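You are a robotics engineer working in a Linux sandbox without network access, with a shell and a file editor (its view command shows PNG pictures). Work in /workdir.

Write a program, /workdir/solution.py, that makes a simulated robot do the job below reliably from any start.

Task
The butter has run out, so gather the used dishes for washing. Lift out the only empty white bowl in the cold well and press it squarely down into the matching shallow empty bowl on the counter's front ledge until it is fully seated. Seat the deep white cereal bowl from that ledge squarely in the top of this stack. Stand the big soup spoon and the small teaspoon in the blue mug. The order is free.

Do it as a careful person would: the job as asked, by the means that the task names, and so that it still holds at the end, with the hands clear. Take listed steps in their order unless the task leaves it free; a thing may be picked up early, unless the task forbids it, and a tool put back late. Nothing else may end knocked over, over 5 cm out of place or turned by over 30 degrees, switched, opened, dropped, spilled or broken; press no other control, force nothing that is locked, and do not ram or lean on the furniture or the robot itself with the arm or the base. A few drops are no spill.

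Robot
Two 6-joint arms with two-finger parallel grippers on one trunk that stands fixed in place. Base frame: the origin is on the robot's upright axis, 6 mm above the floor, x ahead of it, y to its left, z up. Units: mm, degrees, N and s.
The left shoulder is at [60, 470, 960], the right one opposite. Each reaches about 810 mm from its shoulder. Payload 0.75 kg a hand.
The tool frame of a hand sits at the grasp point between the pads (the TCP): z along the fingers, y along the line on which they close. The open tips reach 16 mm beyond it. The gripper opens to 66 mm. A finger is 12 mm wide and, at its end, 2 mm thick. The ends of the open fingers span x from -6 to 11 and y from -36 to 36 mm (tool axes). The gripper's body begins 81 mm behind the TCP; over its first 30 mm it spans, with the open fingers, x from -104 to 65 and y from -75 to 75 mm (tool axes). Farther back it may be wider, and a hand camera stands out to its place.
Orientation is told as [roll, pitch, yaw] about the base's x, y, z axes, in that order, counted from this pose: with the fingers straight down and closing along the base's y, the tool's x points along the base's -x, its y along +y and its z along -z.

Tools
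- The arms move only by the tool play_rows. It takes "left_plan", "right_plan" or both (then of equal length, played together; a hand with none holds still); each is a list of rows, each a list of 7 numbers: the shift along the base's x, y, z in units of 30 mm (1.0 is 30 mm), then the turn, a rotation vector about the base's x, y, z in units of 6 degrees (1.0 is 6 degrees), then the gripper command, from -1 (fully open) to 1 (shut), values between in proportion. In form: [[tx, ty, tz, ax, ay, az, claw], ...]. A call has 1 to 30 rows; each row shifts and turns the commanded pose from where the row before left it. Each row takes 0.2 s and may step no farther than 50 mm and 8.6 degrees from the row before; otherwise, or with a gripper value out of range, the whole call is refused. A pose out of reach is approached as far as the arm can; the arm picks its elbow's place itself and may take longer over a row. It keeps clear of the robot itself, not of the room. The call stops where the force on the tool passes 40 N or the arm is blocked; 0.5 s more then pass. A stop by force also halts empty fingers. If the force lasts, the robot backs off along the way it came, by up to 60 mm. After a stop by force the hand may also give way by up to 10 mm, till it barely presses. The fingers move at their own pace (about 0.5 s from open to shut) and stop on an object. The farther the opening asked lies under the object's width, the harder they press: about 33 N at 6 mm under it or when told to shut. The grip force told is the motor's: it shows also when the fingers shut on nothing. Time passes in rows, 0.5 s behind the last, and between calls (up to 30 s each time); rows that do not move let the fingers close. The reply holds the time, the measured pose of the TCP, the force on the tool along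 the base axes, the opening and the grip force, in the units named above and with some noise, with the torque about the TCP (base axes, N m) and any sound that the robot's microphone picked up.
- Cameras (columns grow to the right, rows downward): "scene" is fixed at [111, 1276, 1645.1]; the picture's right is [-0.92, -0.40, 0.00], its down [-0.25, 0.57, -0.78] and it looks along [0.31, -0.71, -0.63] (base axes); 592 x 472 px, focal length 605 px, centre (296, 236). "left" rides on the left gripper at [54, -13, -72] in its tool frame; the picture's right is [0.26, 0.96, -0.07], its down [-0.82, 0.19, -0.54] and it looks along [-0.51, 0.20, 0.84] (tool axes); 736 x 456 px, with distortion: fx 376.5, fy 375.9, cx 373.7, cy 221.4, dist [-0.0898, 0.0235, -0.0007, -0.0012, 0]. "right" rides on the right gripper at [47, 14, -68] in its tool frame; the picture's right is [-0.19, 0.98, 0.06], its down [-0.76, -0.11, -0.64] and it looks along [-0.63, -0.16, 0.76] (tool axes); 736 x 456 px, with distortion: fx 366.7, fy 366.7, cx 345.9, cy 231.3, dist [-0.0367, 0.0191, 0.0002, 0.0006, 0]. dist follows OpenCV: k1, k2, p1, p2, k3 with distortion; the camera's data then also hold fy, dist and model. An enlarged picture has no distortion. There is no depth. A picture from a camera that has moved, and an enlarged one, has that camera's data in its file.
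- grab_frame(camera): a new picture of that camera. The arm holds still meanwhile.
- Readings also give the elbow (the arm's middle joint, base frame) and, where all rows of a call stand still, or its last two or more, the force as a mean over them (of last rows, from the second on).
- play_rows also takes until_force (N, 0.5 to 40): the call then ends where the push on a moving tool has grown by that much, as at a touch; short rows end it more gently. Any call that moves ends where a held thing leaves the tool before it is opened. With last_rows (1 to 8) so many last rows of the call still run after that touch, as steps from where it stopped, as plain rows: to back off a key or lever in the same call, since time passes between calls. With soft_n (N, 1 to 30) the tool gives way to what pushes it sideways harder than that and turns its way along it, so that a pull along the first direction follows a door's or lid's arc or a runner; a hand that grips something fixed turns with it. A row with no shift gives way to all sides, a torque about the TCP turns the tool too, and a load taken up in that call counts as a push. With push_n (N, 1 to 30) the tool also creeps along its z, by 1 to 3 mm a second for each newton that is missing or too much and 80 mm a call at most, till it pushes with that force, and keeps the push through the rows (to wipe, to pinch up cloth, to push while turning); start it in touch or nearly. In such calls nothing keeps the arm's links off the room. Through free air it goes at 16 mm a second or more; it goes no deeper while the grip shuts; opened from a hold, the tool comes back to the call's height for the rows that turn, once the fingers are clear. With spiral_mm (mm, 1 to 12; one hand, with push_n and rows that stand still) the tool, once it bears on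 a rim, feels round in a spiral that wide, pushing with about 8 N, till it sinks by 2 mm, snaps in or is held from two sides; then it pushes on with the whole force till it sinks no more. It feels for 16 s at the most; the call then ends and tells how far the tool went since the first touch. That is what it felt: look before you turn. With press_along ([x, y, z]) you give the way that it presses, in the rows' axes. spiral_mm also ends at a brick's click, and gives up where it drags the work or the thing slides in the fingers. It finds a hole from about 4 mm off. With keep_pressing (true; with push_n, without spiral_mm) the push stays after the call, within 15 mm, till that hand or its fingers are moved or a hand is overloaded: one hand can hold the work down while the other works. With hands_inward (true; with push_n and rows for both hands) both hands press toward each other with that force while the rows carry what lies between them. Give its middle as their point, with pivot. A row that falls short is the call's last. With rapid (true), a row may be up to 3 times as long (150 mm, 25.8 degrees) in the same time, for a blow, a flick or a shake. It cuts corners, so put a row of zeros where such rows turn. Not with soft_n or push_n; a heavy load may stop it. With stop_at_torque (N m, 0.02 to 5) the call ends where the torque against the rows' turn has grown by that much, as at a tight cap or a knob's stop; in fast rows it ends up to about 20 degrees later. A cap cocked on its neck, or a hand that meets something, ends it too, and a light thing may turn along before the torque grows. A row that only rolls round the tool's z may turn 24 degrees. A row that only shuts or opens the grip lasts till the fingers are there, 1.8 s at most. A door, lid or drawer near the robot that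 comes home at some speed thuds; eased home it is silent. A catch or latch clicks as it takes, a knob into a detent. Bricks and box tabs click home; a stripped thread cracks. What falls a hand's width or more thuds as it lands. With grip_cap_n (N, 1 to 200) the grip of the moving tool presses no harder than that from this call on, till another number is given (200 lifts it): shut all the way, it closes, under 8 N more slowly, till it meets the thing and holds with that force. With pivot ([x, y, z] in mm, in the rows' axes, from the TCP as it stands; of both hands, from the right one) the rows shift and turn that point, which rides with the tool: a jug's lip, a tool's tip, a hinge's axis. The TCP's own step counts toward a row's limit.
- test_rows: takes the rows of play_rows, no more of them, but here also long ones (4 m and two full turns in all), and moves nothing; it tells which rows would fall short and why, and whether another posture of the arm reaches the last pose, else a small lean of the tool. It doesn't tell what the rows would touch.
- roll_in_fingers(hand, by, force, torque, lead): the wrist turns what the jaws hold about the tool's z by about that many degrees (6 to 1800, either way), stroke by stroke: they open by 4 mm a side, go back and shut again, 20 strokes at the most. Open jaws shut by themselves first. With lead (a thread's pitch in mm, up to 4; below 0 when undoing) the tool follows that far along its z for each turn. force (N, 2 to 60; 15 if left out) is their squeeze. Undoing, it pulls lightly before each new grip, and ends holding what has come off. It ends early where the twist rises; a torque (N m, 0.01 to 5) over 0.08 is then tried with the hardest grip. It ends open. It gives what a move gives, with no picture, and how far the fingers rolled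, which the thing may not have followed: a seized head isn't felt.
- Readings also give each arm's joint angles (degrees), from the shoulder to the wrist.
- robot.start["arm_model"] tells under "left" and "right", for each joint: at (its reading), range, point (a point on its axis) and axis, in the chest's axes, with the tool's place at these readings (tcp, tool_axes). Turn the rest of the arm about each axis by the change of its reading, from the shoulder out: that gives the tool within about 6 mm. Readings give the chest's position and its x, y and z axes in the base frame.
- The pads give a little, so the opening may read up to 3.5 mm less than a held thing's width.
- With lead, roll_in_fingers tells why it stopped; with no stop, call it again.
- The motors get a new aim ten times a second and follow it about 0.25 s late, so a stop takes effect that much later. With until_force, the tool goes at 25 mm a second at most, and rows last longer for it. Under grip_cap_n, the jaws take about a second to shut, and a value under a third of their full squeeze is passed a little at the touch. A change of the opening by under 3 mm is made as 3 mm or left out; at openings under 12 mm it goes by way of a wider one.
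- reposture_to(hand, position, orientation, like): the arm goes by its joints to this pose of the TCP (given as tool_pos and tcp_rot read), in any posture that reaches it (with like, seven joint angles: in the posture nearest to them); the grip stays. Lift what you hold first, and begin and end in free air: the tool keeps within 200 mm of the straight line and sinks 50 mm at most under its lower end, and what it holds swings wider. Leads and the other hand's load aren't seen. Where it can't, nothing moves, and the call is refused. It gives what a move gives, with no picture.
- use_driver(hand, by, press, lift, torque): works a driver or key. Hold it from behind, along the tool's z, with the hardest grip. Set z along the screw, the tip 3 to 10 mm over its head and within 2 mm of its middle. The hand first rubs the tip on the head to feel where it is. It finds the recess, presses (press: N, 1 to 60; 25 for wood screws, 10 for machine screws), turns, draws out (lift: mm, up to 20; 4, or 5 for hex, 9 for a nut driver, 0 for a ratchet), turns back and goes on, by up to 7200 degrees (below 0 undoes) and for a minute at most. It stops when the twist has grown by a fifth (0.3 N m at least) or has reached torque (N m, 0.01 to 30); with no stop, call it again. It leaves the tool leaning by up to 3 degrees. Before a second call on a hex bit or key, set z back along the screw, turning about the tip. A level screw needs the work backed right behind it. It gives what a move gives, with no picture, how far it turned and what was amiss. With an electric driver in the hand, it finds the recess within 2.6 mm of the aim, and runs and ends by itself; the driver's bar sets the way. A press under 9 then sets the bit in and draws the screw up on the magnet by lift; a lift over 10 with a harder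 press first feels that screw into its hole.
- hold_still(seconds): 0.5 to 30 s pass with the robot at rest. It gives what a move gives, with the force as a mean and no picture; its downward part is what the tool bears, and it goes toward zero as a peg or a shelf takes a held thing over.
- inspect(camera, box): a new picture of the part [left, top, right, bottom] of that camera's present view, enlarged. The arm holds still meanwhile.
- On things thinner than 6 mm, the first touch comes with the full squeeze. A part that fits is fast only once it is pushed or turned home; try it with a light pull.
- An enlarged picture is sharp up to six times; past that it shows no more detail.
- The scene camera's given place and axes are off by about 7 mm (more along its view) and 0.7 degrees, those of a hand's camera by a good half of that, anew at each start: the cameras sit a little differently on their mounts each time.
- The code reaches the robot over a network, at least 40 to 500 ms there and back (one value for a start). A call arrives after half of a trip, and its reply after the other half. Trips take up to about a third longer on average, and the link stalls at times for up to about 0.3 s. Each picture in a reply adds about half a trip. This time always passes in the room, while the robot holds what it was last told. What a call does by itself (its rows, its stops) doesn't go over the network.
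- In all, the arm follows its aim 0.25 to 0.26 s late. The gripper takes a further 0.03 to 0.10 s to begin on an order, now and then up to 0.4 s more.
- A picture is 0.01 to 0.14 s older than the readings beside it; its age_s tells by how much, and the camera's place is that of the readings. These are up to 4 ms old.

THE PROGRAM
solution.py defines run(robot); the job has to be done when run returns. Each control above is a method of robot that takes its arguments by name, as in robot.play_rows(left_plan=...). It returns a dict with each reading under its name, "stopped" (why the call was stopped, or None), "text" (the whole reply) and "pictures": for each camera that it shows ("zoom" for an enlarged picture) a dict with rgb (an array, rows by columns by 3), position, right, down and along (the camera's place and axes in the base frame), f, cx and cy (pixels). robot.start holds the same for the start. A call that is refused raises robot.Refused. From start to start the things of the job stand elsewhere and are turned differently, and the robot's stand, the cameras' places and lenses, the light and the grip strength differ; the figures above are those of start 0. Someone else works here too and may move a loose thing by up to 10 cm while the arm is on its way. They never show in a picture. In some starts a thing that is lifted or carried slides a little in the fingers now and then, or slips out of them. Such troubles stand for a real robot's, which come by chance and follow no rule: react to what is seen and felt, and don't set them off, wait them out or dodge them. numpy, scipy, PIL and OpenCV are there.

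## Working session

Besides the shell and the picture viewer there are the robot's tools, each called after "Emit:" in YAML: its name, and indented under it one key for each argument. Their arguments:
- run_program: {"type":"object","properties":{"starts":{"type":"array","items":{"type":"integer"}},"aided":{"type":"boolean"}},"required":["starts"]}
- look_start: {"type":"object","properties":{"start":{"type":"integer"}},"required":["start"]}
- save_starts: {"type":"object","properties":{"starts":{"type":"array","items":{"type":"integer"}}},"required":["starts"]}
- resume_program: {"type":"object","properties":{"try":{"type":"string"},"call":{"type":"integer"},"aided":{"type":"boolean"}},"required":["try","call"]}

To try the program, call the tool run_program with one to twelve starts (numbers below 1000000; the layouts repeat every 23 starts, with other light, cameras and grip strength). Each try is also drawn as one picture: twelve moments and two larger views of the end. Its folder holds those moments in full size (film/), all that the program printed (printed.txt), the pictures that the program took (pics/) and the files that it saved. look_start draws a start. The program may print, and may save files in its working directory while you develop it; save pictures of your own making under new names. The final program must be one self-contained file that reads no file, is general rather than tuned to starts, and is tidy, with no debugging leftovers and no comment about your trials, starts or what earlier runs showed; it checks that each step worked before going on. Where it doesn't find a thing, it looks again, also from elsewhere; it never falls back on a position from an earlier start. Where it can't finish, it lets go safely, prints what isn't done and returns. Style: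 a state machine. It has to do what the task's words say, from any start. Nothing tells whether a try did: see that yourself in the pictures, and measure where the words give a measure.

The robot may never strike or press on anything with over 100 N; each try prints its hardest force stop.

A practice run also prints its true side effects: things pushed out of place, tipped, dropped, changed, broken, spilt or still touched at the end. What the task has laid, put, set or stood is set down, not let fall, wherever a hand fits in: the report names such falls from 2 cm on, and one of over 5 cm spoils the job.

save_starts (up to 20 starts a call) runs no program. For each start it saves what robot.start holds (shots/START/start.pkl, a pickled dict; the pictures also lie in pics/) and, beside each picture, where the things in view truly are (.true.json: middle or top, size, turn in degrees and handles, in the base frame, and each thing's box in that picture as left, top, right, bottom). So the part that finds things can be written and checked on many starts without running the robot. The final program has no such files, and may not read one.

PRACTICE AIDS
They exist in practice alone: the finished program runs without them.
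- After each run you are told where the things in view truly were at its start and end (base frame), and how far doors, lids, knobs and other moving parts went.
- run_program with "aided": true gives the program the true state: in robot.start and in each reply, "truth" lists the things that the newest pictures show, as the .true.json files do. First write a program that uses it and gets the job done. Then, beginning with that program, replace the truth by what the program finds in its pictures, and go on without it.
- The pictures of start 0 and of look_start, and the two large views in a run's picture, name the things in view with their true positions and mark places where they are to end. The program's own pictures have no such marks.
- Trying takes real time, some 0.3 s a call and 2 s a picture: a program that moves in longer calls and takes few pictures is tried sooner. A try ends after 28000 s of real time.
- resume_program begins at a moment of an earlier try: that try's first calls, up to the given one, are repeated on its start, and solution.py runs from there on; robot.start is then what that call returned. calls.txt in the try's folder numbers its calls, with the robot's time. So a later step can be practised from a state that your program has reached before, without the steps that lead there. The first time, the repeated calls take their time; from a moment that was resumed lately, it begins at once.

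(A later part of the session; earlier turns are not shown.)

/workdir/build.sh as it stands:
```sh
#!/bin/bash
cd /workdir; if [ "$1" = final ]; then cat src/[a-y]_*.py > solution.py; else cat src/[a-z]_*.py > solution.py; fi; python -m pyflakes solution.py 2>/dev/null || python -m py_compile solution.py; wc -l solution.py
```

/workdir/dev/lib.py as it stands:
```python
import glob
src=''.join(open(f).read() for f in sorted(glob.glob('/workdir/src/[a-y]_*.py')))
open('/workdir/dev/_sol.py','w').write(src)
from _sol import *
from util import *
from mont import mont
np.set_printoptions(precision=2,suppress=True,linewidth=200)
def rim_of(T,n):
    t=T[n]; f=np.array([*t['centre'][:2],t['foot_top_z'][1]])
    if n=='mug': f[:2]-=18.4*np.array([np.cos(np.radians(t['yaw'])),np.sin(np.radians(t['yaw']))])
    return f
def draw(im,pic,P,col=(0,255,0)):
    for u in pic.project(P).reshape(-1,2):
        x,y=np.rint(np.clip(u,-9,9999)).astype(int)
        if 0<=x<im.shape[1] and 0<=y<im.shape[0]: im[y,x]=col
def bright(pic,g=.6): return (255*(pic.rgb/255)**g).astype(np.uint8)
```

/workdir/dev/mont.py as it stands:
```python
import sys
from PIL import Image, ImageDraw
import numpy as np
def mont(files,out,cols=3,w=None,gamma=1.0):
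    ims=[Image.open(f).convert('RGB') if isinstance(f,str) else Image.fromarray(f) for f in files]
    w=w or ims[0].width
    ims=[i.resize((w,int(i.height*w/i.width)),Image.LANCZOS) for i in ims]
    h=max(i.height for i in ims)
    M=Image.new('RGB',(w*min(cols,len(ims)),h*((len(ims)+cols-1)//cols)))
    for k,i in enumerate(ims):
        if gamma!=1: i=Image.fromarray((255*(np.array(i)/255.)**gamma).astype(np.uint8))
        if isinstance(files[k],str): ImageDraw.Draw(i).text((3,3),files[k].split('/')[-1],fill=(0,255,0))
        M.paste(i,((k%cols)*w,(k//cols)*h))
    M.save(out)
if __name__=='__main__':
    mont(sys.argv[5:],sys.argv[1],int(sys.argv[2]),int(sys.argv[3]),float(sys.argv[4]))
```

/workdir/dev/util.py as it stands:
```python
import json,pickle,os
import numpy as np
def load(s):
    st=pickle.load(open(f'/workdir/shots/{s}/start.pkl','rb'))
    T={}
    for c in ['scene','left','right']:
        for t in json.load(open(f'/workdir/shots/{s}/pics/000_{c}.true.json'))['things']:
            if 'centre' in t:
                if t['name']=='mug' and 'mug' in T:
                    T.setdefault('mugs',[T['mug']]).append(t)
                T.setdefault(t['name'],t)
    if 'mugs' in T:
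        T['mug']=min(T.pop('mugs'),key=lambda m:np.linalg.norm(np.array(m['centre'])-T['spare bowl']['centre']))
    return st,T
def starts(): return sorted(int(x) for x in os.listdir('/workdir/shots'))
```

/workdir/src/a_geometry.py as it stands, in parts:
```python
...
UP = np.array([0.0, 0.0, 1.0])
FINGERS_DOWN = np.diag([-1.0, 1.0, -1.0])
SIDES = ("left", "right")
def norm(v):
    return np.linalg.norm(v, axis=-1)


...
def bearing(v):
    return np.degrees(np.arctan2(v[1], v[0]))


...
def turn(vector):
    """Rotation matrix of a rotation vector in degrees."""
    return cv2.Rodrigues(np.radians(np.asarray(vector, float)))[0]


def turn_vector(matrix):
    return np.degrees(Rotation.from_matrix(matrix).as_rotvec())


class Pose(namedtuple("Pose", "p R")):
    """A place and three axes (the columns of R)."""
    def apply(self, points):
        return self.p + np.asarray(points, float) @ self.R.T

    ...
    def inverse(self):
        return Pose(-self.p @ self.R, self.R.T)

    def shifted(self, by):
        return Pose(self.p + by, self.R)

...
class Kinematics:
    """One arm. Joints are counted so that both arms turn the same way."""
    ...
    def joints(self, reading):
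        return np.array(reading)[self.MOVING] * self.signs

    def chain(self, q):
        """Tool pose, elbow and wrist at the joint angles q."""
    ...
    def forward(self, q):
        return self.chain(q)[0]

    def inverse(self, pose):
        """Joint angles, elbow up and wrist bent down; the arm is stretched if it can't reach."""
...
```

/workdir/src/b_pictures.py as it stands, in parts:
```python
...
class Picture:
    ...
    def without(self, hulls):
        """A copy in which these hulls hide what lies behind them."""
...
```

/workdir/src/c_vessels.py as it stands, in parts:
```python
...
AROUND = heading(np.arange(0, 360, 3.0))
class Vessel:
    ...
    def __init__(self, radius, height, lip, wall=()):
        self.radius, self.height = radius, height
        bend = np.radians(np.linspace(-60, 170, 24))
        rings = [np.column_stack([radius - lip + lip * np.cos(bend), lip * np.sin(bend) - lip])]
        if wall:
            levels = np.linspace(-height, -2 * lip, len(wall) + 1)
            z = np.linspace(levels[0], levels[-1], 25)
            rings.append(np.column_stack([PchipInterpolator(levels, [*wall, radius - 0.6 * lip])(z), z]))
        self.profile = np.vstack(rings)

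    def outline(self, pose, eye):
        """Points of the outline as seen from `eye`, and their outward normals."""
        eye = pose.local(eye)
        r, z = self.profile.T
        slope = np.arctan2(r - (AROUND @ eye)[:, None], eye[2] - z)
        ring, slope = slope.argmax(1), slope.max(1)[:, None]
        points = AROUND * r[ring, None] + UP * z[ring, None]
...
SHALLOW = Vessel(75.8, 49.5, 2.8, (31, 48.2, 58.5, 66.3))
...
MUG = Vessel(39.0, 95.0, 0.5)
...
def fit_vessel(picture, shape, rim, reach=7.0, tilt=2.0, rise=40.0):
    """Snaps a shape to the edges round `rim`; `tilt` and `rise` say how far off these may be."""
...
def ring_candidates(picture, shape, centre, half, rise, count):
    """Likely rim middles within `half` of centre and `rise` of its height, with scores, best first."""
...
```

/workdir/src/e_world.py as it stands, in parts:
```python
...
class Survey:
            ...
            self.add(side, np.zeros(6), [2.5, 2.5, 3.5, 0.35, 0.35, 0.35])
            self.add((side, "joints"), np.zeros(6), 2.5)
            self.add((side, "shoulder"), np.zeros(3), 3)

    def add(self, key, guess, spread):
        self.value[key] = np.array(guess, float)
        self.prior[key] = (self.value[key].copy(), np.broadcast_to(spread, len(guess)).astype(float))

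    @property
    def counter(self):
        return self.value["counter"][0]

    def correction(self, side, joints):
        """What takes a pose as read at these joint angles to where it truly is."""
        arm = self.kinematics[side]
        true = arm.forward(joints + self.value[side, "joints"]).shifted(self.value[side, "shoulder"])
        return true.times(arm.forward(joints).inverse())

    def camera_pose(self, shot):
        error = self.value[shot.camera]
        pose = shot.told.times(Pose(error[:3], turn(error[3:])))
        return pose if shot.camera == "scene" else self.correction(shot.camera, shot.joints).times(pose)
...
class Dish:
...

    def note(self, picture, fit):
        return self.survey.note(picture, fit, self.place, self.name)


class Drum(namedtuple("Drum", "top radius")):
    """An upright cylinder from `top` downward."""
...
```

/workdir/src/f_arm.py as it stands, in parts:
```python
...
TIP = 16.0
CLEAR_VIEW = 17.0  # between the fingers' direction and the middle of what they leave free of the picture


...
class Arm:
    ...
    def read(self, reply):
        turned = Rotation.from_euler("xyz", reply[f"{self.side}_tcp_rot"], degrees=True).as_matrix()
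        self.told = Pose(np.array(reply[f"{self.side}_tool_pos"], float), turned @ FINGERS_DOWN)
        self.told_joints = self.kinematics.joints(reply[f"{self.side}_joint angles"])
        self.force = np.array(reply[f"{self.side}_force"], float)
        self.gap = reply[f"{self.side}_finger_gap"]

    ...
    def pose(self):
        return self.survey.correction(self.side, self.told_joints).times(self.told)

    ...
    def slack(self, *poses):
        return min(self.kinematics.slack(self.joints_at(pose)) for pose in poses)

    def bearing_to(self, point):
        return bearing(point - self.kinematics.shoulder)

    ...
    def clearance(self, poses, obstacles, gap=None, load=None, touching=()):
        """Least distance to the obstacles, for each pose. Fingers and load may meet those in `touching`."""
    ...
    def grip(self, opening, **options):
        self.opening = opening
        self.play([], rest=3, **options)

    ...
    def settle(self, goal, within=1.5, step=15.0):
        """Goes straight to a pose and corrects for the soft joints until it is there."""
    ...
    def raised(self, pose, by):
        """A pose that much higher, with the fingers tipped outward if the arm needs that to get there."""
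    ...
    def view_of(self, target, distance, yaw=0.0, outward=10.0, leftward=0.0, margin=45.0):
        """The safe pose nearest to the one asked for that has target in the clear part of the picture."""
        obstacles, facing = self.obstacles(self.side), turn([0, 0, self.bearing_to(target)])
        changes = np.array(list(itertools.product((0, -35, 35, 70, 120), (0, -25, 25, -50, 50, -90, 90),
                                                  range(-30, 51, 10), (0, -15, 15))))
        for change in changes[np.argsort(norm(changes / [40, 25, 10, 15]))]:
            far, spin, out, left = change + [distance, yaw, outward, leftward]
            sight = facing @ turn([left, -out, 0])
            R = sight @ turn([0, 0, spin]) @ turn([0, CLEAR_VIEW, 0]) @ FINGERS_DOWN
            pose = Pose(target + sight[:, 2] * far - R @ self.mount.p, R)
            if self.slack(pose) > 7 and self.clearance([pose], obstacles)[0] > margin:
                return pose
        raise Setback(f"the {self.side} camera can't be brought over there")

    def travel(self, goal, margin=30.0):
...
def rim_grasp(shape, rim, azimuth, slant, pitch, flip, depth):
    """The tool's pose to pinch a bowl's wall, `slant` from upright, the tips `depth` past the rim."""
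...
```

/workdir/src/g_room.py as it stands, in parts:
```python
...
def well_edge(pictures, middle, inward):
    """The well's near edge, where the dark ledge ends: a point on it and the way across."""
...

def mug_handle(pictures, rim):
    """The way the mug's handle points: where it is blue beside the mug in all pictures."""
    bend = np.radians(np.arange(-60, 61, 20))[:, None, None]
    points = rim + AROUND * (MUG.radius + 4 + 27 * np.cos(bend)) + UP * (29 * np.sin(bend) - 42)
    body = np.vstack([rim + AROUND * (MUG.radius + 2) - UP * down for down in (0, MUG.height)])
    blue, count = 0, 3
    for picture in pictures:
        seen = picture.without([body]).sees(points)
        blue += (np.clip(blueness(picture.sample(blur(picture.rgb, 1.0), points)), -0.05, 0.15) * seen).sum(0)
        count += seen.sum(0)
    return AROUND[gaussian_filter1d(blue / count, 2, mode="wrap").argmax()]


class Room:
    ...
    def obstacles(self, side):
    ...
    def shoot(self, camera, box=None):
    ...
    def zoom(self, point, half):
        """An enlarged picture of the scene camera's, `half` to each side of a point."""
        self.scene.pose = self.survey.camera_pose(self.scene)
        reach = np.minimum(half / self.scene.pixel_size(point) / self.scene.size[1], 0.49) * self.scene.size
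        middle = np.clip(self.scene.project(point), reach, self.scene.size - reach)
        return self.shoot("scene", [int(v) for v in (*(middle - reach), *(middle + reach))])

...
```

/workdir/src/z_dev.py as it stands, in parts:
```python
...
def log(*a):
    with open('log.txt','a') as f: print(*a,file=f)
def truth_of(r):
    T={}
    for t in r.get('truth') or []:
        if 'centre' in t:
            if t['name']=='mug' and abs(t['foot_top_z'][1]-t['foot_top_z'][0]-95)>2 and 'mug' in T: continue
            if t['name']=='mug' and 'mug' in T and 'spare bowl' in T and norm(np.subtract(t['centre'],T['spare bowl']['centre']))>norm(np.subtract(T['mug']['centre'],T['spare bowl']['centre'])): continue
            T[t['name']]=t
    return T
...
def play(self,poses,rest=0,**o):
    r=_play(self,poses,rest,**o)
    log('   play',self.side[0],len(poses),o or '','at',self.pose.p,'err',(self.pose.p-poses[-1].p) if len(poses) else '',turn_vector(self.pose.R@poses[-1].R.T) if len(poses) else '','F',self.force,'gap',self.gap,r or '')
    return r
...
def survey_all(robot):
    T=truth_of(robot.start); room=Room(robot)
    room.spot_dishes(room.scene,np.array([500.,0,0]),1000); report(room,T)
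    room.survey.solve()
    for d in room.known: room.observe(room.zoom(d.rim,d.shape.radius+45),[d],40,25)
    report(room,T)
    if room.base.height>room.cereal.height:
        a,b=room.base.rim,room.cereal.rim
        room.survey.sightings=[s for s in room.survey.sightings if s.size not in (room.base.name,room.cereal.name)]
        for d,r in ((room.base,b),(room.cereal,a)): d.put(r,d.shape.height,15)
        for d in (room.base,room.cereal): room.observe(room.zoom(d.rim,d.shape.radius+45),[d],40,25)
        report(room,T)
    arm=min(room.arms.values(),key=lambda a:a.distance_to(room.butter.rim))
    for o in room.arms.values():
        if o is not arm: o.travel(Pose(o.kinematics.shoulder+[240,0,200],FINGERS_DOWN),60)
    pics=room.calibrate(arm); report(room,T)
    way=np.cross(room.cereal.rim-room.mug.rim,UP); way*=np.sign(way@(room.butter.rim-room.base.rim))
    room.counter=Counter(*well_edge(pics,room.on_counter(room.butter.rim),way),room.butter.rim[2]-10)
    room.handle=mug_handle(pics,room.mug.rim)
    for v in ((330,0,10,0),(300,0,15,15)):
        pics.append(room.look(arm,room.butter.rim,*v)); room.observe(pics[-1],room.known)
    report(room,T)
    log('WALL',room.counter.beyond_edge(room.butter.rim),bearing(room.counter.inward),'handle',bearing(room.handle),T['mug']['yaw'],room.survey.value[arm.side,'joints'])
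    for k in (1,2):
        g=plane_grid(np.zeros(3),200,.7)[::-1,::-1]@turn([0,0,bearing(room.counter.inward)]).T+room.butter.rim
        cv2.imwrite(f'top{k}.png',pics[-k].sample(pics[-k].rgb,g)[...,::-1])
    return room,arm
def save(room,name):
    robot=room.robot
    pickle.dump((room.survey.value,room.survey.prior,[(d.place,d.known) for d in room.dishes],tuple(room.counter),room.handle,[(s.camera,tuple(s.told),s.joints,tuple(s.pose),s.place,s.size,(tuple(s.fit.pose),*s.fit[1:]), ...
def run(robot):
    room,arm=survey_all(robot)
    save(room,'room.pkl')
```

View /workdir/view/a.png

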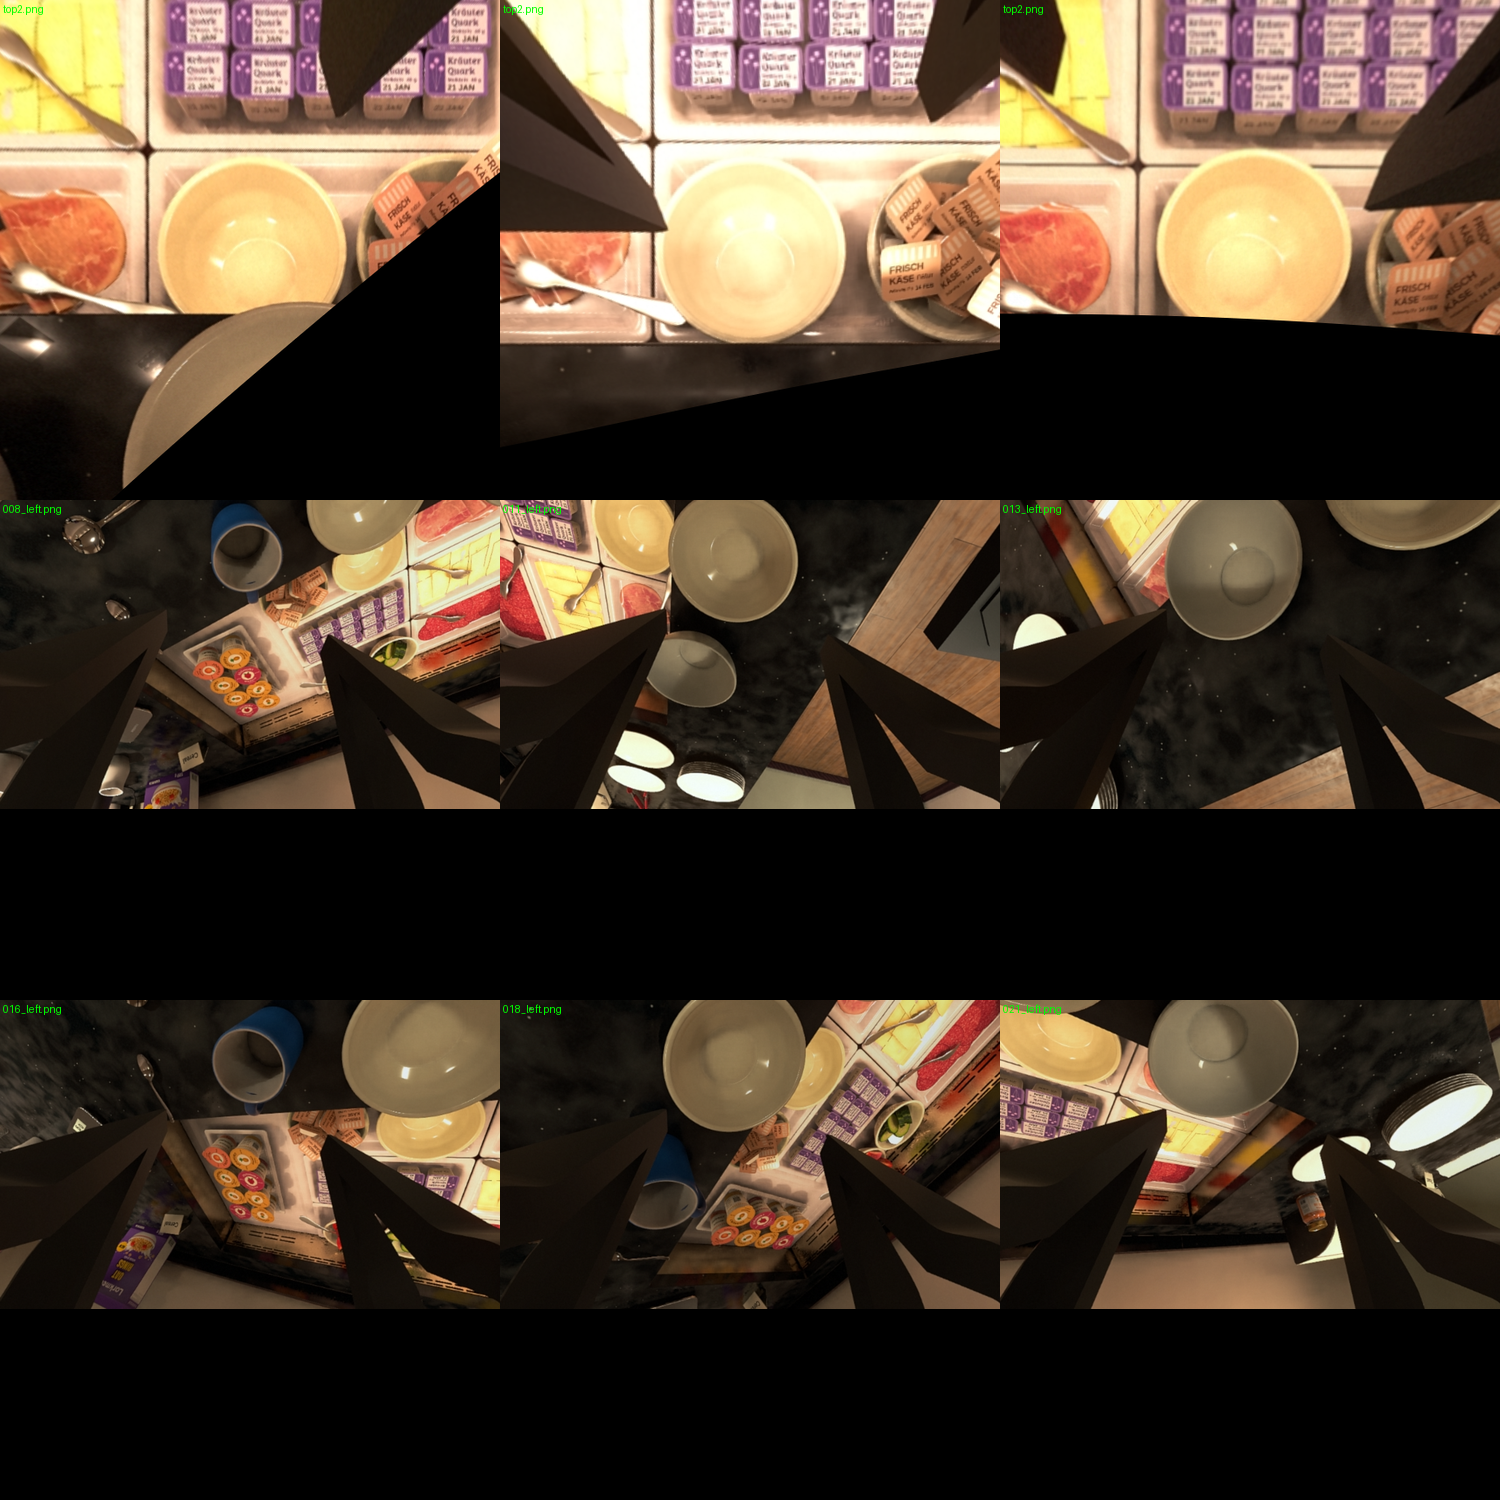

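```bash
cd /workdir && python - <<'EOF'
p='src/f_arm.py'; s=open(p).read()
s=s.replace("CLEAR_VIEW = 17.0  # between the fingers' direction and the middle of what they leave free of the picture\n","")
s=s.replace('''        changes = np.array(list(itertools.product((0, -35''','''        above_fingers = self.mount.R @ [0, -0.21, 1]
        aim = turn([0, np.degrees(np.arctan2(-above_fingers[0], above_fingers[2])), 0]) @ FINGERS_DOWN
        changes = np.array(list(itertools.product((0, -35''').replace("turn([0, CLEAR_VIEW, 0]) @ FINGERS_DOWN","aim")
open(p,'w').write(s)
p='src/e_world.py'; s=open(p).read()
s=s.replace('''    def note(self, picture, fit):
        return self''','''    @property
    def hull(self):
        return self.shape.hull(Pose(self.rim, np.eye(3)))

    def note(self, picture, fit):
        return self''')
open(p,'w').write(s)
p='src/c_vessels.py'; s=open(p).read()
s=s.replace('''        self.profile = np.vstack(rings)
''','''        self.profile = np.vstack(rings)
        self.wall = np.array([*(wall or [radius]), radius])

    def hull(self, pose):
        """Points all over its outside."""
        levels = np.linspace(-self.height, 0, len(self.wall))
        return pose.apply(np.vstack([AROUND[::5] * r + UP * z for r, z in zip(self.wall, levels)]))
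''')
open(p,'w').write(s)
p='src/g_room.py'; s=open(p).read()
s=s.replace("def mug_handle(pictures, rim):","def mug_handle(pictures, mug):").replace("points = rim + AROUND * (MUG","points = mug.rim + AROUND * (MUG")
s=s.replace("    body = np.vstack([rim + AROUND * (MUG.radius + 2) - UP * down for down in (0, MUG.height)])\n","").replace("without([body])","without([mug.hull])")
open(p,'w').write(s)
p='src/z_dev.py'; s=open(p).read()
s=s.replace("well_edge(pics,","well_edge([p.without([d.hull for d in room.known if d.height>0]) for p in pics],").replace("mug_handle(pics,room.mug.rim)","mug_handle(pics,room.mug)")
a=s.index("    for k in (1,2):"); b=s.index("    return room,arm")
s=s[:a]+s[b:]
s=s[:s.index("def run(robot)")]+'''
def tell(room,tag,at,names=('butter bowl','spare bowl','cereal bowl'),half=150):
    robot=room.robot; got={}
    class R:
        def inspect(s,**k): got['r']=robot.inspect(**k); return got['r']
    room.robot=R(); pic=room.zoom(at,half); room.robot=robot
    T=truth_of(got['r']); tell.n=getattr(tell,'n',0)+1
    cv2.imwrite(f'z{tell.n:02d}_{tag}.png',pic.rgb[...,::-1].astype(np.uint8))
    log('TRUE',tag,*[f"{n[:4]} {T[n]['centre']} yaw {T[n]['yaw']} tilt {T[n]['tilt']} z {T[n]['foot_top_z']}" for n in names if n in T])
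    return pic,T
def snap(room,arm,tag):
    pic=room.shoot(arm.side); tell.n=getattr(tell,'n',0)+1
    cv2.imwrite(f'z{tell.n:02d}_{tag}.png',pic.rgb[...,::-1].astype(np.uint8)); return pic
def run(robot):
    room,arm=survey_all(robot)
    save(room,'room.pkl')
    b=room.butter.rim; u=room.counter.inward
    room.others['cc']=Drum(b-160*room.counter.along+UP*35,76); O=room.obstacles(arm.side); O.pop('butter bowl')
    slant=0 if arm.side=='right' else 25
    G=[(az,pitch,rim_grasp(SHALLOW,b,bearing(u)+az,slant,pitch,1,20)) for az in range(70,111,10) for pitch in range(-40,1,2)]
    G=[g for g in G if arm.slack(g[2])>3]; c=arm.clearance([g[2] for g in G],O,gap=40,touching=['counter'])
    az,pitch,g=G[c.argmax()]; log('grasp',az,pitch,c.max(),g.p)
    arm.opening=44
    arm.travel(arm.raised(g,140),20)
    for h in (100,60,35,15,0): arm.settle(arm.raised(g,h),2,10)
    tell(room,'open',b); snap(room,arm,'open')
    arm.grip(0); arm.play([],rest=3); tell(room,'shut',b)
    for h in (20,50,100,150,200):
        arm.settle(arm.raised(g,h),4,10)
        if h in (20,50,200): tell(room,f'up{h}',b+UP*h)
    snap(room,arm,'held')
    ideal=rim_grasp(SHALLOW,np.zeros(3),bearing(u)+az,35,pitch,1,20)
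    s=room.base.rim
    arm.travel(ideal.shifted(s+UP*110),20); arm.settle(ideal.shifted(s+UP*90))
    pic,T=tell(room,'over',s+UP*60); snap(room,arm,'over'); log('expect',s+UP*65)
    rim=s+UP*90
    for sc,r in ring_candidates(pic,SHALLOW,rim,25,20,1):
        f=fit_vessel(pic,SHALLOW,r,10,15,20); log('held fit',sc,f.support,f.pose.p-rim,turn_vector(f.pose.R))
    for h in (50,35,30,25,21,18,15):
        arm.settle(ideal.shifted(s+UP*h),2,5)
    tell(room,'down',s)
    arm.grip(14); tell(room,'open',s)
    arm.settle(arm.pose.shifted(-arm.pose.R[:,2]*60),4,6); tell(room,'out',s)
    R=turn([0,0,arm.bearing_to(s)])@FINGERS_DOWN
    arm.settle(arm.pose.shifted(UP*60),5); arm.opening=0
    arm.travel(Pose(s+UP*50,R),20); arm.settle(Pose(s-UP*5,R))
    for k in range(14):
        if arm.play([arm.pose.shifted(-UP*2)]): break
    tell(room,'touch',s)
    for n in (10,28):
        r=robot.play_rows(**{arm.side+'_plan':[[0,0,0,0,0,0,1]]*12},push_n=n); arm.read(r); log('push',n,arm.pose.p,arm.force,[l for l in r['text'].split('\\n') if not l.startswith(('left','right','chest'))],list(r))
    tell(room,'pressed',s)
    arm.settle(Pose(s+UP*80,R),5); tell(room,'end',s,half=90)
'''
open(p,'w').write(s)
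EOF
./build.sh
```

```text
1118 solution.py
```

Emit:
run_program:
  starts: [1,5]
  aided: true

```text
start 1: the program crashed; ended at 51 s after 33 calls; force stops 0; side effects: butter bowl is still touched; picture: runs/006_start1/film.png
truly, at the start (base frame, mm): butter bowl middle [605.0, -306.0, 783.0], turned -96.0 degrees; spare bowl top [375.0, -329.0, 899.0], turned -101.0 degrees; cereal bowl middle [416.0, -141.0, 927.0], turned -106.0 degrees; butter bowl top [605.0, -306.0, 765.0], turned -96.0 degrees; soup spoon middle [343.0, -773.0, 902.0], turned -156.0 degrees; teaspoon middle [287.0, -593.0, 900.0], turned -133.0 degrees; side plate middle [429.0, 376.0, 933.0], turned -100.0 degrees; side plate middle [429.0, 376.0, 927.0], turned -105.0 degrees; side plate middle [429.0, 376.0, 921.0], turned -93.0 degrees; side plate middle [429.0, 376.0, 915.0], turned -93.0 degrees; spare bowl middle [375.0, -329.0, 917.0], turned -101.0 degrees; side plate middle [429.0, 377.0, 909.0], turned -99.0 degrees; side plate middle [429.0, 376.0, 903.0], turned -113.0 degrees; mug middle [402.0, -599.0, 940.0], turned 66.0 degrees; fridge switch middle [217.0, -528.0, 785.0], turned to 10.0 degrees (shut -10.0, open 10.0); plate cupboard drawer middle [516.0, 419.0, 772.0], slid to 0.0 (shut 0.0, open 475.0)
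truly, at the end (base frame, mm): butter bowl middle [605.0, -306.0, 783.0], turned -96.0 degrees; spare bowl top [375.0, -329.0, 899.0], turned -101.0 degrees; cereal bowl middle [416.0, -141.0, 927.0], turned -106.0 degrees; butter bowl top [605.0, -306.0, 765.0], turned -96.0 degrees; soup spoon middle [343.0, -773.0, 902.0], turned -156.0 degrees; teaspoon middle [287.0, -593.0, 900.0], turned -133.0 degrees; serving fork middle [595.0, -159.0, 776.0], turned -112.0 degrees; ham slice middle [647.0, -136.0, 764.0], its own corners [[602.0, -155.0, 759.0], [629.0, -191.0, 761.0], [698.0, -161.0, 762.0], [692.0, -117.0, 762.0]], 76% lying open; foil lid middle [768.0, -279.0, 789.0], its own corners [[753.0, -253.0, 789.0], [746.0, -304.0, 790.0], [784.0, -305.0, 789.0], [788.0, -256.0, 789.0]], 100% lying open; herb quark tub middle [769.0, -279.0, 774.0], turned -95.0 degrees; butter platter middle [616.0, -382.0, 765.0], turned -95.0 degrees; ham slice middle [649.0, -86.0, 764.0], its own corners [[605.0, -104.0, 759.0], [633.0, -139.0, 759.0], [694.0, -118.0, 759.0], [694.0, -74.0, 761.0]], 73% lying open; foil lid middle [761.0, -336.0, 789.0], its own corners [[746.0, -309.0, 789.0], [739.0, -360.0, 790.0], [777.0, -362.0, 789.0], [781.0, -313.0, 789.0]], 100% lying open; herb quark tub middle [761.0, -335.0, 774.0], turned -95.0 degrees; cheese slice middle [796.0, -170.0, 760.0], its own corners [[752.0, -138.0, 762.0], [747.0, -200.0, 762.0], [841.0, -203.0, 759.0], [846.0, -142.0, 759.0]], 100% lying open; serving fork middle [784.0, -151.0, 774.0], turned -134.0 degrees
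truly, parts that move: fridge switch turns from -10 (shut) to 10 (open) degrees: 10 at the start, 10 to 10 on the way, 10 at the end; plate cupboard drawer slides from 0 (shut) to 475 (open) mm: 0 at the start, 0 to 0 on the way, 0 at the end; cold well thermostat turns from -75 (shut) to 75 (open) degrees: -25 at the start, -25 to -25 on the way, -25 at the end; cooling switch turns from -10 (shut) to 10 (open) degrees: 10 at the start, 10 to 10 on the way, 10 at the end
Traceback (most recent call last):
  File "solution.py", line 1090, in run
    for h in (100,60,35,15,0): arm.settle(arm.raised(g,h),2,10)
                               ~~~~~~~~~~^^^^^^^^^^^^^^^^^^^^^^
  File "solution.py", line 774, in settle
    raise Setback(f"the {self.side} hand is held up")
<run_path>.Setback: the right hand is held up

start 5: the program crashed; ended at 91 s after 60 calls; force stops 1, the hardest at 40 N; side effects: butter bowl is still touched; picture: runs/006_start5/film.png
truly, at the start (base frame, mm): butter bowl middle [709.0, 299.0, 784.0], turned -91.0 degrees; spare bowl top [496.0, 231.0, 899.0], turned -85.0 degrees; cereal bowl middle [478.0, 411.0, 927.0], turned 97.0 degrees; butter bowl top [709.0, 299.0, 765.0], turned -91.0 degrees; soup spoon middle [447.0, -198.0, 902.0], turned -95.0 degrees; mug top [567.0, 3.0, 900.0], turned 57.0 degrees; teaspoon middle [409.0, -19.0, 900.0], turned 128.0 degrees; fridge thermostat middle [344.0, -68.0, 783.0], turned to -25.0 degrees (shut -75.0, open 75.0); fridge switch middle [344.0, 18.0, 785.0], turned to 10.0 degrees (shut -10.0, open 10.0); mug middle [577.0, 18.0, 940.0], turned 57.0 degrees; spare bowl middle [496.0, 231.0, 918.0], turned -85.0 degrees; cold well thermostat middle [300.0, 450.0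, 783.0], turned to -25.0 degrees (shut -75.0, open 75.0)
truly, at the end (base frame, mm): butter bowl middle [715.0, 306.0, 918.0], turned -85.0 degrees; spare bowl top [496.0, 231.0, 899.0], turned -85.0 degrees; cereal bowl middle [478.0, 411.0, 927.0], turned 97.0 degrees; butter bowl top [715.0, 306.0, 899.0], turned -85.0 degrees; soup spoon middle [447.0, -198.0, 902.0], turned -95.0 degrees; teaspoon middle [409.0, -19.0, 900.0], turned 128.0 degrees; serving fork middle [654.0, 446.0, 776.0], turned -102.0 degrees; ham slice middle [700.0, 478.0, 764.0], its own corners [[659.0, 452.0, 759.0], [693.0, 421.0, 761.0], [755.0, 462.0, 762.0], [742.0, 505.0, 762.0]], 76% lying open; foil lid middle [845.0, 358.0, 789.0], its own corners [[825.0, 381.0, 789.0], [827.0, 329.0, 790.0], [865.0, 335.0, 789.0], [861.0, 384.0, 789.0]], 100% lying open; herb quark tub middle [845.0, 358.0, 774.0], turned -85.0 degrees; foil lid middle [847.0, 301.0, 789.0], its own corners [[828.0, 324.0, 789.0], [829.0, 273.0, 790.0], [867.0, 278.0, 789.0], [863.0, 327.0, 789.0]], 100% lying open; butter platter middle [712.0, 231.0, 765.0], turned -85.0 degrees; foil lid middle [679.0, 178.0, 818.0], its own corners [[657.0, 195.0, 812.0], [666.0, 151.0, 809.0], [701.0, 160.0, 825.0], [691.0, 203.0, 827.0]], 100% lying open; cream cheese portion middle [682.0, 179.0, 811.0], turned -76.0 degrees; foil lid middle [729.0, 177.0, 812.0], its own corners [[700.0, 175.0, 812.0], [735.0, 149.0, 800.0], [757.0, 178.0, 813.0], [723.0, 203.0, 823.0]], 100% lying open; cream cheese portion middle [729.0, 180.0, 804.0], turned -35.0 degrees
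truly, parts that move: fridge thermostat turns from -75 (shut) to 75 (open) degrees: -25 at the start, -25 to -25 on the way, -25 at the end; fridge switch turns from -10 (shut) to 10 (open) degrees: 10 at the start, 10 to 10 on the way, 10 at the end; cold well thermostat turns from -75 (shut) to 75 (open) degrees: -25 at the start, -25 to -25 on the way, -25 at the end; kitchen scale tare button slides from 0 (shut) to 2 (open) mm: -0 at the start, -0 to -0 on the way, -0 at the end; cooling switch turns from -10 (shut) to 10 (open) degrees: 10 at the start, 10 to 10 on the way, 10 at the end
Traceback (most recent call last):
  File "solution.py", line 1094, in run
    arm.settle(arm.raised(g,h),4,10)
    ~~~~~~~~~~^^^^^^^^^^^^^^^^^^^^^^
  File "solution.py", line 774, in settle
    raise Setback(f"the {self.side} hand is held up")
<run_path>.Setback: the left hand is held up
```

```bash
cd /workdir/runs && sed -n '/^grasp/,$p' 006_start1/log.txt | tr -s ' ' | cut -c1-150; sed -n '/^grasp/,$p' 006_start5/log.txt | tr -s ' '| cut -c1-190; cd ..; python dev/mont.py view/a.png 3 560 0.8 runs/006_start5/z0[1-5]*png $(ls runs/006_start1/film/* | tail -1)
```

```text
grasp 70 -12 40.01892047984905 [ 638.3 -238.2 800.1]
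 play r 12 at [ 635.4 -240.8 952.3] err [-2.9 -2.7 12.3] [-2.1 -0.9 0.7] F [-23.5 -11.7 -4.4] gap 43.9 
 play r 6 at [ 638.4 -234. 905.8] err [0.2 4.1 5.7] [-0.1 -0.8 -0.1] F [4.7 3. 5.2] gap 43.9 
 play r 1 at [ 639.3 -237.8 900.5] err [1.1 0.4 0.5] [ 0. -0.2 -0.2] F [5.4 3.6 5.7] gap 43.9 
 play r 5 at [ 635.7 -239.6 855.7] err [-2.5 -1.4 -4.4] [-0.2 0.8 0.2] F [-29.4 -12.3 -1.3] gap 43.9 
 play r 1 at [ 638.7 -238.3 859.7] err [ 0.5 -0.1 -0.4] [ 0.1 0.2 -0.1] F [-29.5 -13.2 -1.5] gap 43.9 
 play r 3 at [ 637.4 -239.5 835.6] err [-0.9 -1.3 0.6] [ 0.1 -0.3 -0.1] F [-27.1 -11.2 0.6] gap 43.9 
 play r 3 at [ 640.4 -238.1 819.2] err [2.1 0.1 4.2] [ 0.2 -0.5 0.2] F [5.5 2.5 5.9] gap 43.9 
 play r 1 at [ 637.2 -239.6 809.9] err [-1.1 -1.4 -5.2] [-0.3 0.5 0.1] F [10.7 4.6 4.1] gap 43.9 
 play r 1 at [ 636.4 -239.7 806.7] err [-1.8 -1.6 -8.3] [-0.3 0.7 -0.3] F [-20.7 -10.1 -1.1] gap 43.9 
 play r 1 at [ 636.9 -238.2 810.1] err [-1.4 0. -5. ] [-0.1 0.6 -0.1] F [-1.2 -1.1 -1.9] gap 43.9 
 play r 1 at [ 641. -237.3 821.5] err [2.7 0.9 6.5] [ 0. -0.4 -0.2] F [10. 3.4 1.3] gap 43.9 
 play r 1 at [ 636.2 -238.7 804.6] err [ -2. -0.5 -10.4] [-0.4 0.6 0.2] F [26.4 11.7 -3.1] gap 43.9 
grasp 100 -10 14.534207548836221 [696.7 377.6 806.3]
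 play l 8 at [692.6 376.8 963.4] err [-4.1 -0.8 17.1] [ 0.7 -0.9 1.4] F [-29.5 0.9 -5.2] gap 44.1 
 play l 6 at [696.9 378.4 905.5] err [ 0.2 0.8 -0.8] [-0.3 -0.5 0.5] F [-31.2 0.6 -2.5] gap 44.1 
 play l 4 at [695.6 377.6 867.8] err [-1.1 -0. 1.5] [-0.2 0.2 -0.4] F [-5.1 0.4 3.6] gap 44.1 
 play l 3 at [697.8 378.8 844.4] err [1.1 1.2 3.1] [-0.1 -0.4 0.3] F [5.4 0.1 4.1] gap 44.1 
 play l 1 at [697.4 378.6 841.7] err [0.7 1. 0.4] [ 0. -0.4 0. ] F [6.8 0.8 5.4] gap 44.1 
 play l 3 at [695.4 378.6 818.7] err [-1.3 1. -2.7] [0.1 0.4 0. ] F [-13.1 0.2 4.7] gap 44.1 
 play l 1 at [696.1 377.2 818.3] err [-0.6 -0.4 -3.1] [0. 0.4 0. ] F [-30.8 2.4 2.9] gap 44.1 
 play l 1 at [695.8 377.5 815.3] err [-0.9 -0.1 -6.1] [0.2 0.3 0. ] F [ 8.3 -0.1 1.4] gap 44.1 
 play l 1 at [695.3 376.9 815.9] err [-1.4 -0.7 -5.4] [ 0. 0.4 -0.4] F [ 0. 0.1 -2.6] gap 44.1 
 play l 1 at [695.3 376.5 817.2] err [-1.4 -1.1 -4.1] [-0.2 0.7 -0.1] F [-13.3 0.5 -3.4] gap 44.1 
 play l 1 at [696.6 377.2 817.3] err [-0.1 -0.4 -4.1] [0.1 0.3 0.2] F [ 9.9 1. -4.2] gap 44.1 
 play l 2 at [698.8 377.5 812.8] err [ 2.1 -0.1 6.5] [-0. -1. -0.] F [17.2 -1.4 -1.4] gap 44.1 
 play l 1 at [697.7 378.1 815. ] err [1. 0.5 8.6] [-0.2 -0.4 -0. ] F [-24. 0.2 0.1] gap 44.1 
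 play l 1 at [698.8 378.6 813.3] err [2.1 1. 7. ] [-0.1 -0.9 0.1] F [ 9.4 -0.2 3.3] gap 44.1 
 play l 1 at [697.5 378.2 809.4] err [0.8 0.6 3. ] [-0. -0.4 0.1] F [3.5 0.9 4.5] gap 44.1 
 play l 1 at [695.4 378.4 804.7] err [-1.3 0.8 -1.7] [0.1 0.1 0.1] F [-18.3 0.7 3.5] gap 43.8 
 play l 1 at [695.8 378. 804.7] err [-0.9 0.4 -1.7] [0.2 0.4 0. ] F [-31.3 2. 3.7] gap 44.1 
TRUE open butt [709.0, 299.0, 784.0] yaw -91.0 tilt 0 z [759.0, 808.0] cere [478.0, 411.0, 927.0] yaw 97.0 tilt 0 z [893.0, 961.0]
 play l 0 at [696. 375.8 805.1] err F [-4.5 1. 6.4] gap 4.2 
 play l 0 at [696.1 375.7 805.2] err F [-4.6 0.9 6. ] gap 4.2 
TRUE shut butt [712.0, 303.0, 786.0] yaw -87.0 tilt 4 z [754.0, 818.0] cere [478.0, 411.0, 927.0] yaw 97.0 tilt 0 z [893.0, 961.0]
 play l 3 at [693.4 374.3 808.5] err [ -3.3 -3.3 -17.9] [ 0. 1.5 -0.1] F [ 2.6 -1. -4. ] gap 3.8 
 play l 2 at [693.3 378.7 810.5] err [ -3.4 1. -15.8] [ 0.4 1.4 -0.4] F [33.6 -2.1 -9.3] gap 3.5 
 play l 2 at [695.2 380. 819.5] err [-1.5 2.4 -6.8] [ 0.4 1. -0.3] F [24.2 -0.9 -9.8] gap 3.5 
 play l 1 at [699.1 379.9 829.7] err [2.4 2.3 3.4] [ 0.2 -0.7 0.3] F [33. -0.3 -7.9] gap 3.5 
 play l 1 at [697.4 378.5 827.5] err [0.7 0.9 1.2] [-0.1 -0.3 0.3] F [37.5 -1.4 -7.6] gap 3.5 
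TRUE up20 butt [715.0, 307.0, 802.0] yaw -84.0 tilt 1 z [774.0, 829.0] cere [478.0, 411.0, 927.0] yaw 97.0 tilt 0 z [893.0, 961.0]
 play l 3 at [695.9 376.3 851.8] err [-0.8 -1.3 -4.5] [-0.3 0.6 -0. ] F [ 0.3 0.2 -11.6] gap 3.5 
 play l 1 at [696.7 377.2 855.9] err [-0. -0.4 -0.5] [-0. 0.3 -0.2] F [ 0.8 -0.1 -11.6] gap 3.5 
TRUE up50 butt [715.0, 306.0, 831.0] yaw -85.0 tilt 2 z [802.0, 859.0] cere [478.0, 411.0, 927.0] yaw 97.0 tilt 0 z [893.0, 961.0]
 play l 6 at [701.9 377.4 913. ] err [ 5.2 -0.2 6.6] [-0. -0.7 0.2] F [-7.8 0.1 -9.6] gap 3.5 
 play l 1 at [698. 378.4 905.4] err [ 1.3 0.8 -1. ] [ 0.3 -0. 0.1] F [-13.2 0.1 -2.6] gap 3.5 stopped in row 1 (left hand): the force on the tool passed its limit at 40 N (the readings are f
 play l 6 at [697.5 377.2 952.2] err [ 0.8 -0.4 -4.1] [ 0.2 0.5 -0.3] F [-23.6 0.5 -8.1] gap 3.5 
 play l 1 at [696.3 377.5 935.8] err [ -0.4 -0.1 -20.6] [0.2 1.7 0.2] F [38.6 -1.3 -0.8] gap 3.5 
 play l 3 at [696. 378.2 941.6] err [ -0.7 0.6 -14.8] [ 0.4 1.5 -0. ] F [-18.6 0.9 -8.8] gap 3.5 
 play l 2 at [697.8 377.5 947. ] err [ 1.1 -0.1 -9.4] [ 0.1 0.7 -0.2] F [32.7 -2. -0.3] gap 3.5 
 play l 1 at [696.7 377.3 952. ] err [ 0. -0.3 -4.4] [ 0. 0.4 -0. ] F [39.4 -1.5 0.3] gap 3.5 
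 play l 1 at [695.7 378.2 944.2] err [ -1. 0.6 -12.2] [ 0.3 1. -0.2] F [25.1 -1. 1.4] gap 3.5 
```

View /workdir/view/a.png

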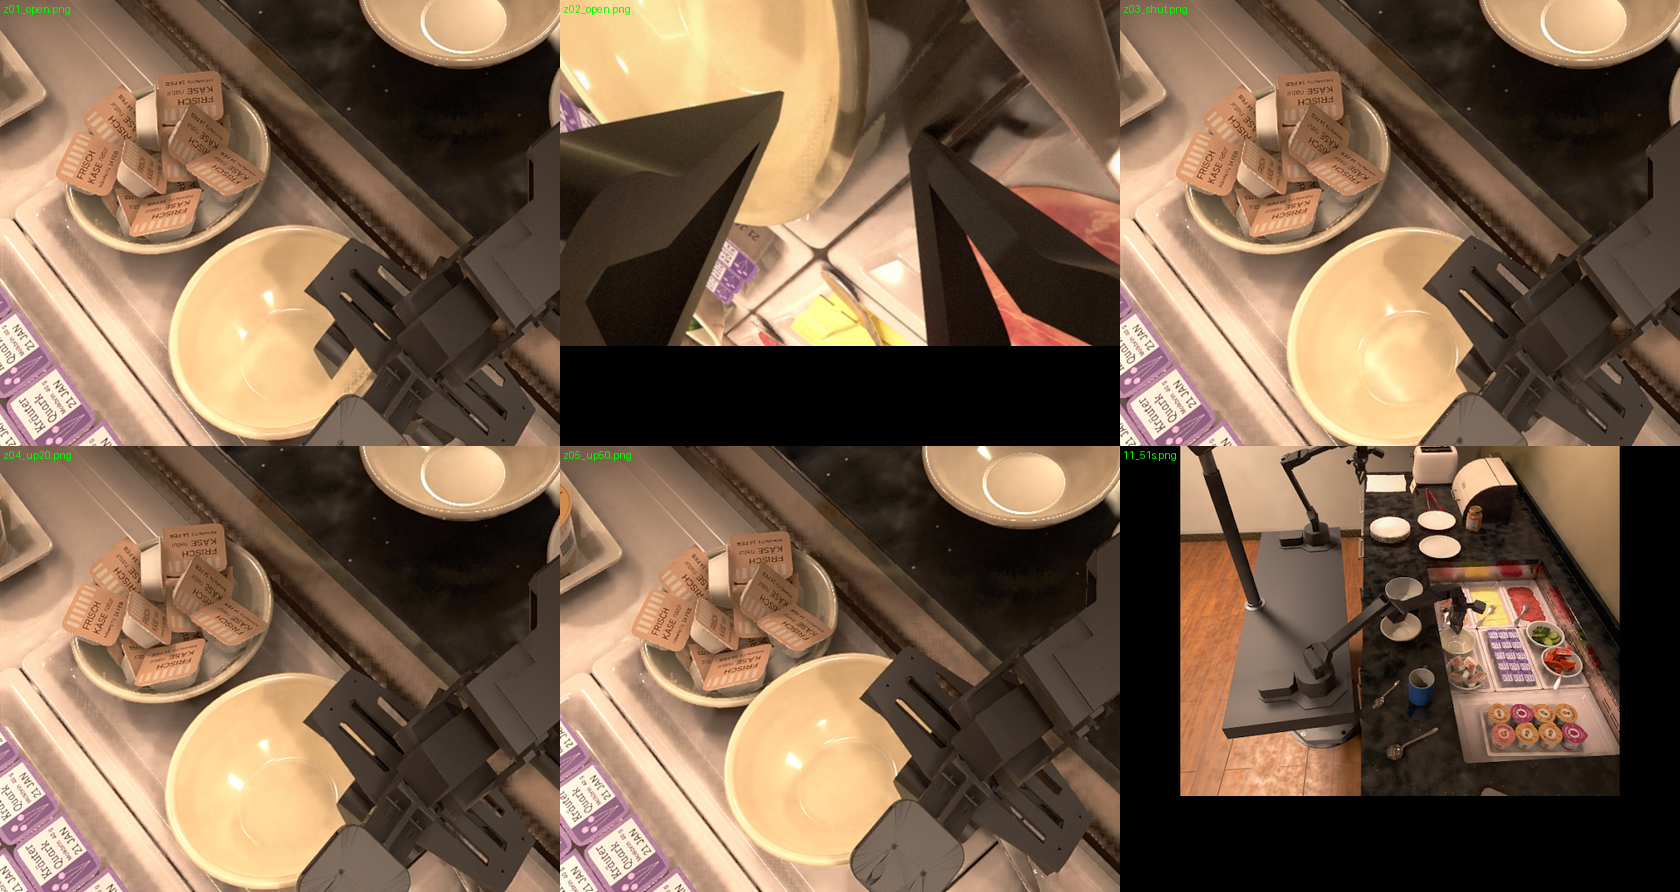

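```bash
cd /workdir/runs && grep -o "stopped in row.*" 006_start5/log.txt; tail -3 006_start5/calls.txt | cut -c1-300; cd ../dev; cat > t12.py <<'EOF'
from lib import *
import re
for s in [4,1,16]:
    st,_=load(s); h,T,out=pickle.load(open(f'../runs/004_start{s}/cal.pkl','rb')); K=Kinematics(st,h)
    Q=np.array([K.joints(st[h+'_joint angles'])]+[K.joints(r[h+'_joint angles']) for t,r,p in out if t=='view'])
    E=[]
    for l in open(f'../runs/004_start{s}/printed.txt'):
        m=re.findall(r'\[([^\]]*)\]',l)
        if len(m)==2: E.append([float(x) for x in m[1].split()])
    E=np.array(E)[:36]; D=np.diff(Q,axis=0); Q=Q[1:]
    def U(q):
        p,e,w=K.chain(q); return np.array([e[2],w[2]-e[2],p.R[2,2]*100,p.R[2,0]*100])
    G=np.array([[(U(q+1e-3*np.eye(6)[j])-U(q))/np.radians(1e-3)/300 for j in range(6)] for q in Q])
    print(s)
    for j in range(6):
        ok=np.abs(D[:,j])>1
        A=np.column_stack([np.sign(D[:,j]),np.ones(36),G[:,j]])[ok]; c=np.linalg.lstsq(A,E[ok,j],rcond=1e-4)[0]
        print(j,c,'res',np.std(A@c-E[ok,j]).round(2),'raw',E[:,j].std().round(2))
EOF
OMP_NUM_THREADS=1 python t12.py
```

```text
stopped in row 1 (left hand): the force on the tool passed its limit at 40 N (the readings are from after the stop); the commanded pose is now the measured one
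58 88.1 s play_rows
59 89.1 s play_rows
60 90.6 s play_rows
4
0 [-0.  -0.1  0.   0.   0.   0. ] res 0.59 raw 0.59
1 [-1.   11.67 -0.78 10.94  0.75 -0.47] res 0.64 raw 1.04
2 [ -0.47 -16.1    0.   -15.36   1.76   1.02] res 1.2 raw 1.35
3 [-0.25  0.06  0.    0.   -0.08 -1.68] res 0.91 raw 1.02
4 [ 0.07  1.38  0.    0.   -1.17 -2.14] res 1.36 raw 1.42
5 [ 0.16 -0.11  0.    0.   -0.    1.79] res 0.8 raw 0.85
1
0 [ 0.06 -0.13  0.    0.    0.    0.  ] res 0.71 raw 0.7
1 [-0.88  5.17 -1.86  4.58  0.61 -0.36] res 0.66 raw 0.96
2 [ -0.57 -14.44   0.   -13.78  -0.45   1.23] res 0.96 raw 1.11
3 [ 0.28  0.11  0.    0.   -2.6  -0.92] res 0.84 raw 0.94
4 [-0.7   1.37  0.    0.    2.27 -1.6 ] res 0.92 raw 1.13
5 [-0.02 -0.14  0.    0.   -0.    0.38] res 0.8 raw 0.83
16
0 [-0.07 -0.18  0.    0.    0.    0.  ] res 0.55 raw 0.55
1 [-1.04 17.37 -1.2  16.82 -0.11 -0.62] res 0.76 raw 1.13
2 [ -0.7  -33.2   -0.   -32.64  -0.22   0.37] res 1.24 raw 1.45
3 [-0.26  0.25  0.    0.   -1.59 -2.37] res 0.79 raw 0.97
4 [ 0.37  0.99  0.    0.   -5.75  0.95] res 1.43 raw 1.46
5 [-0.03 -0.1   0.    0.    0.    0.1 ] res 0.93 raw 0.93
```

```bash
cd /workdir && cp src/z_dev.py dev/z_grasp1.py && cat src/a_geometry.py > solution.py && cat >> solution.py <<'EOF'
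import pickle
def run(robot):
    out=[]; rng=np.random.default_rng(0)
    for h in SIDES:
        K=Kinematics(robot.start,h); r=robot.start; sg=1 if h=='left' else -1
        def pose(r): return Pose(np.array(r[h+'_tool_pos']),Rotation.from_euler('xyz',r[h+'_tcp_rot'],degrees=True).as_matrix()@FINGERS_DOWN)
        cmd=pose(r); qc=K.inverse(cmd)
        def go(q,rest=0,step=3):
            nonlocal cmd,qc
            rows=[]
            for x in np.linspace(qc,q,int(np.abs(q-qc).max()/step)+2)[1:]:
                p=K.forward(x); rows.append([*((p.p-cmd.p)/30),*(turn_vector(p.R@cmd.R.T)/6),-1]); cmd=p
                n=int(max(norm(rows[-1][:3])/1.6,norm(rows[-1][3:6])/1.4))+1
                rows[-1:]=[[v/n for v in rows[-1][:6]]+[-1]]*n
            rows=np.array(rows+[[0]*6+[-1]]*rest,float).tolist(); qc=q.copy()
            while rows:
                r=robot.play_rows(**{h+'_plan':rows[:30]}); rows=rows[30:]
                if r['stopped']: cmd=pose(r); qc=K.inverse(cmd); break
            out.append((h,q.copy(),K.joints(r[h+'_joint angles']),tuple(pose(r)),r[h+'_force'],r[h+'_moment'],r['stopped'],r['time'],r['text']))
        home=np.array([0,-19,91,0,108,0.])
        go(home)
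        bases=[[-20*sg,0,70,0,100,0],[-30*sg,28,55,20,80,30],[-30*sg,50,28,-20,70,-30],[-30*sg,57,21,10,60,0]]
        for b in np.array(bases,float):
            go(b); go(b,rest=4)
            for k in range(12): go(b+rng.uniform(-1,1,6)*[2,2.5,2.5,2,2,2],step=1 if k%2 else 3)
        t=robot.test_rows(**{h+'_plan':[[1.0,0,0,0,0,0,-1]]}); out.append(('text',t['text']))
        go(home)
    pickle.dump(out,open('fr.pkl','wb'))
EOF
```

```text
(no output)
```

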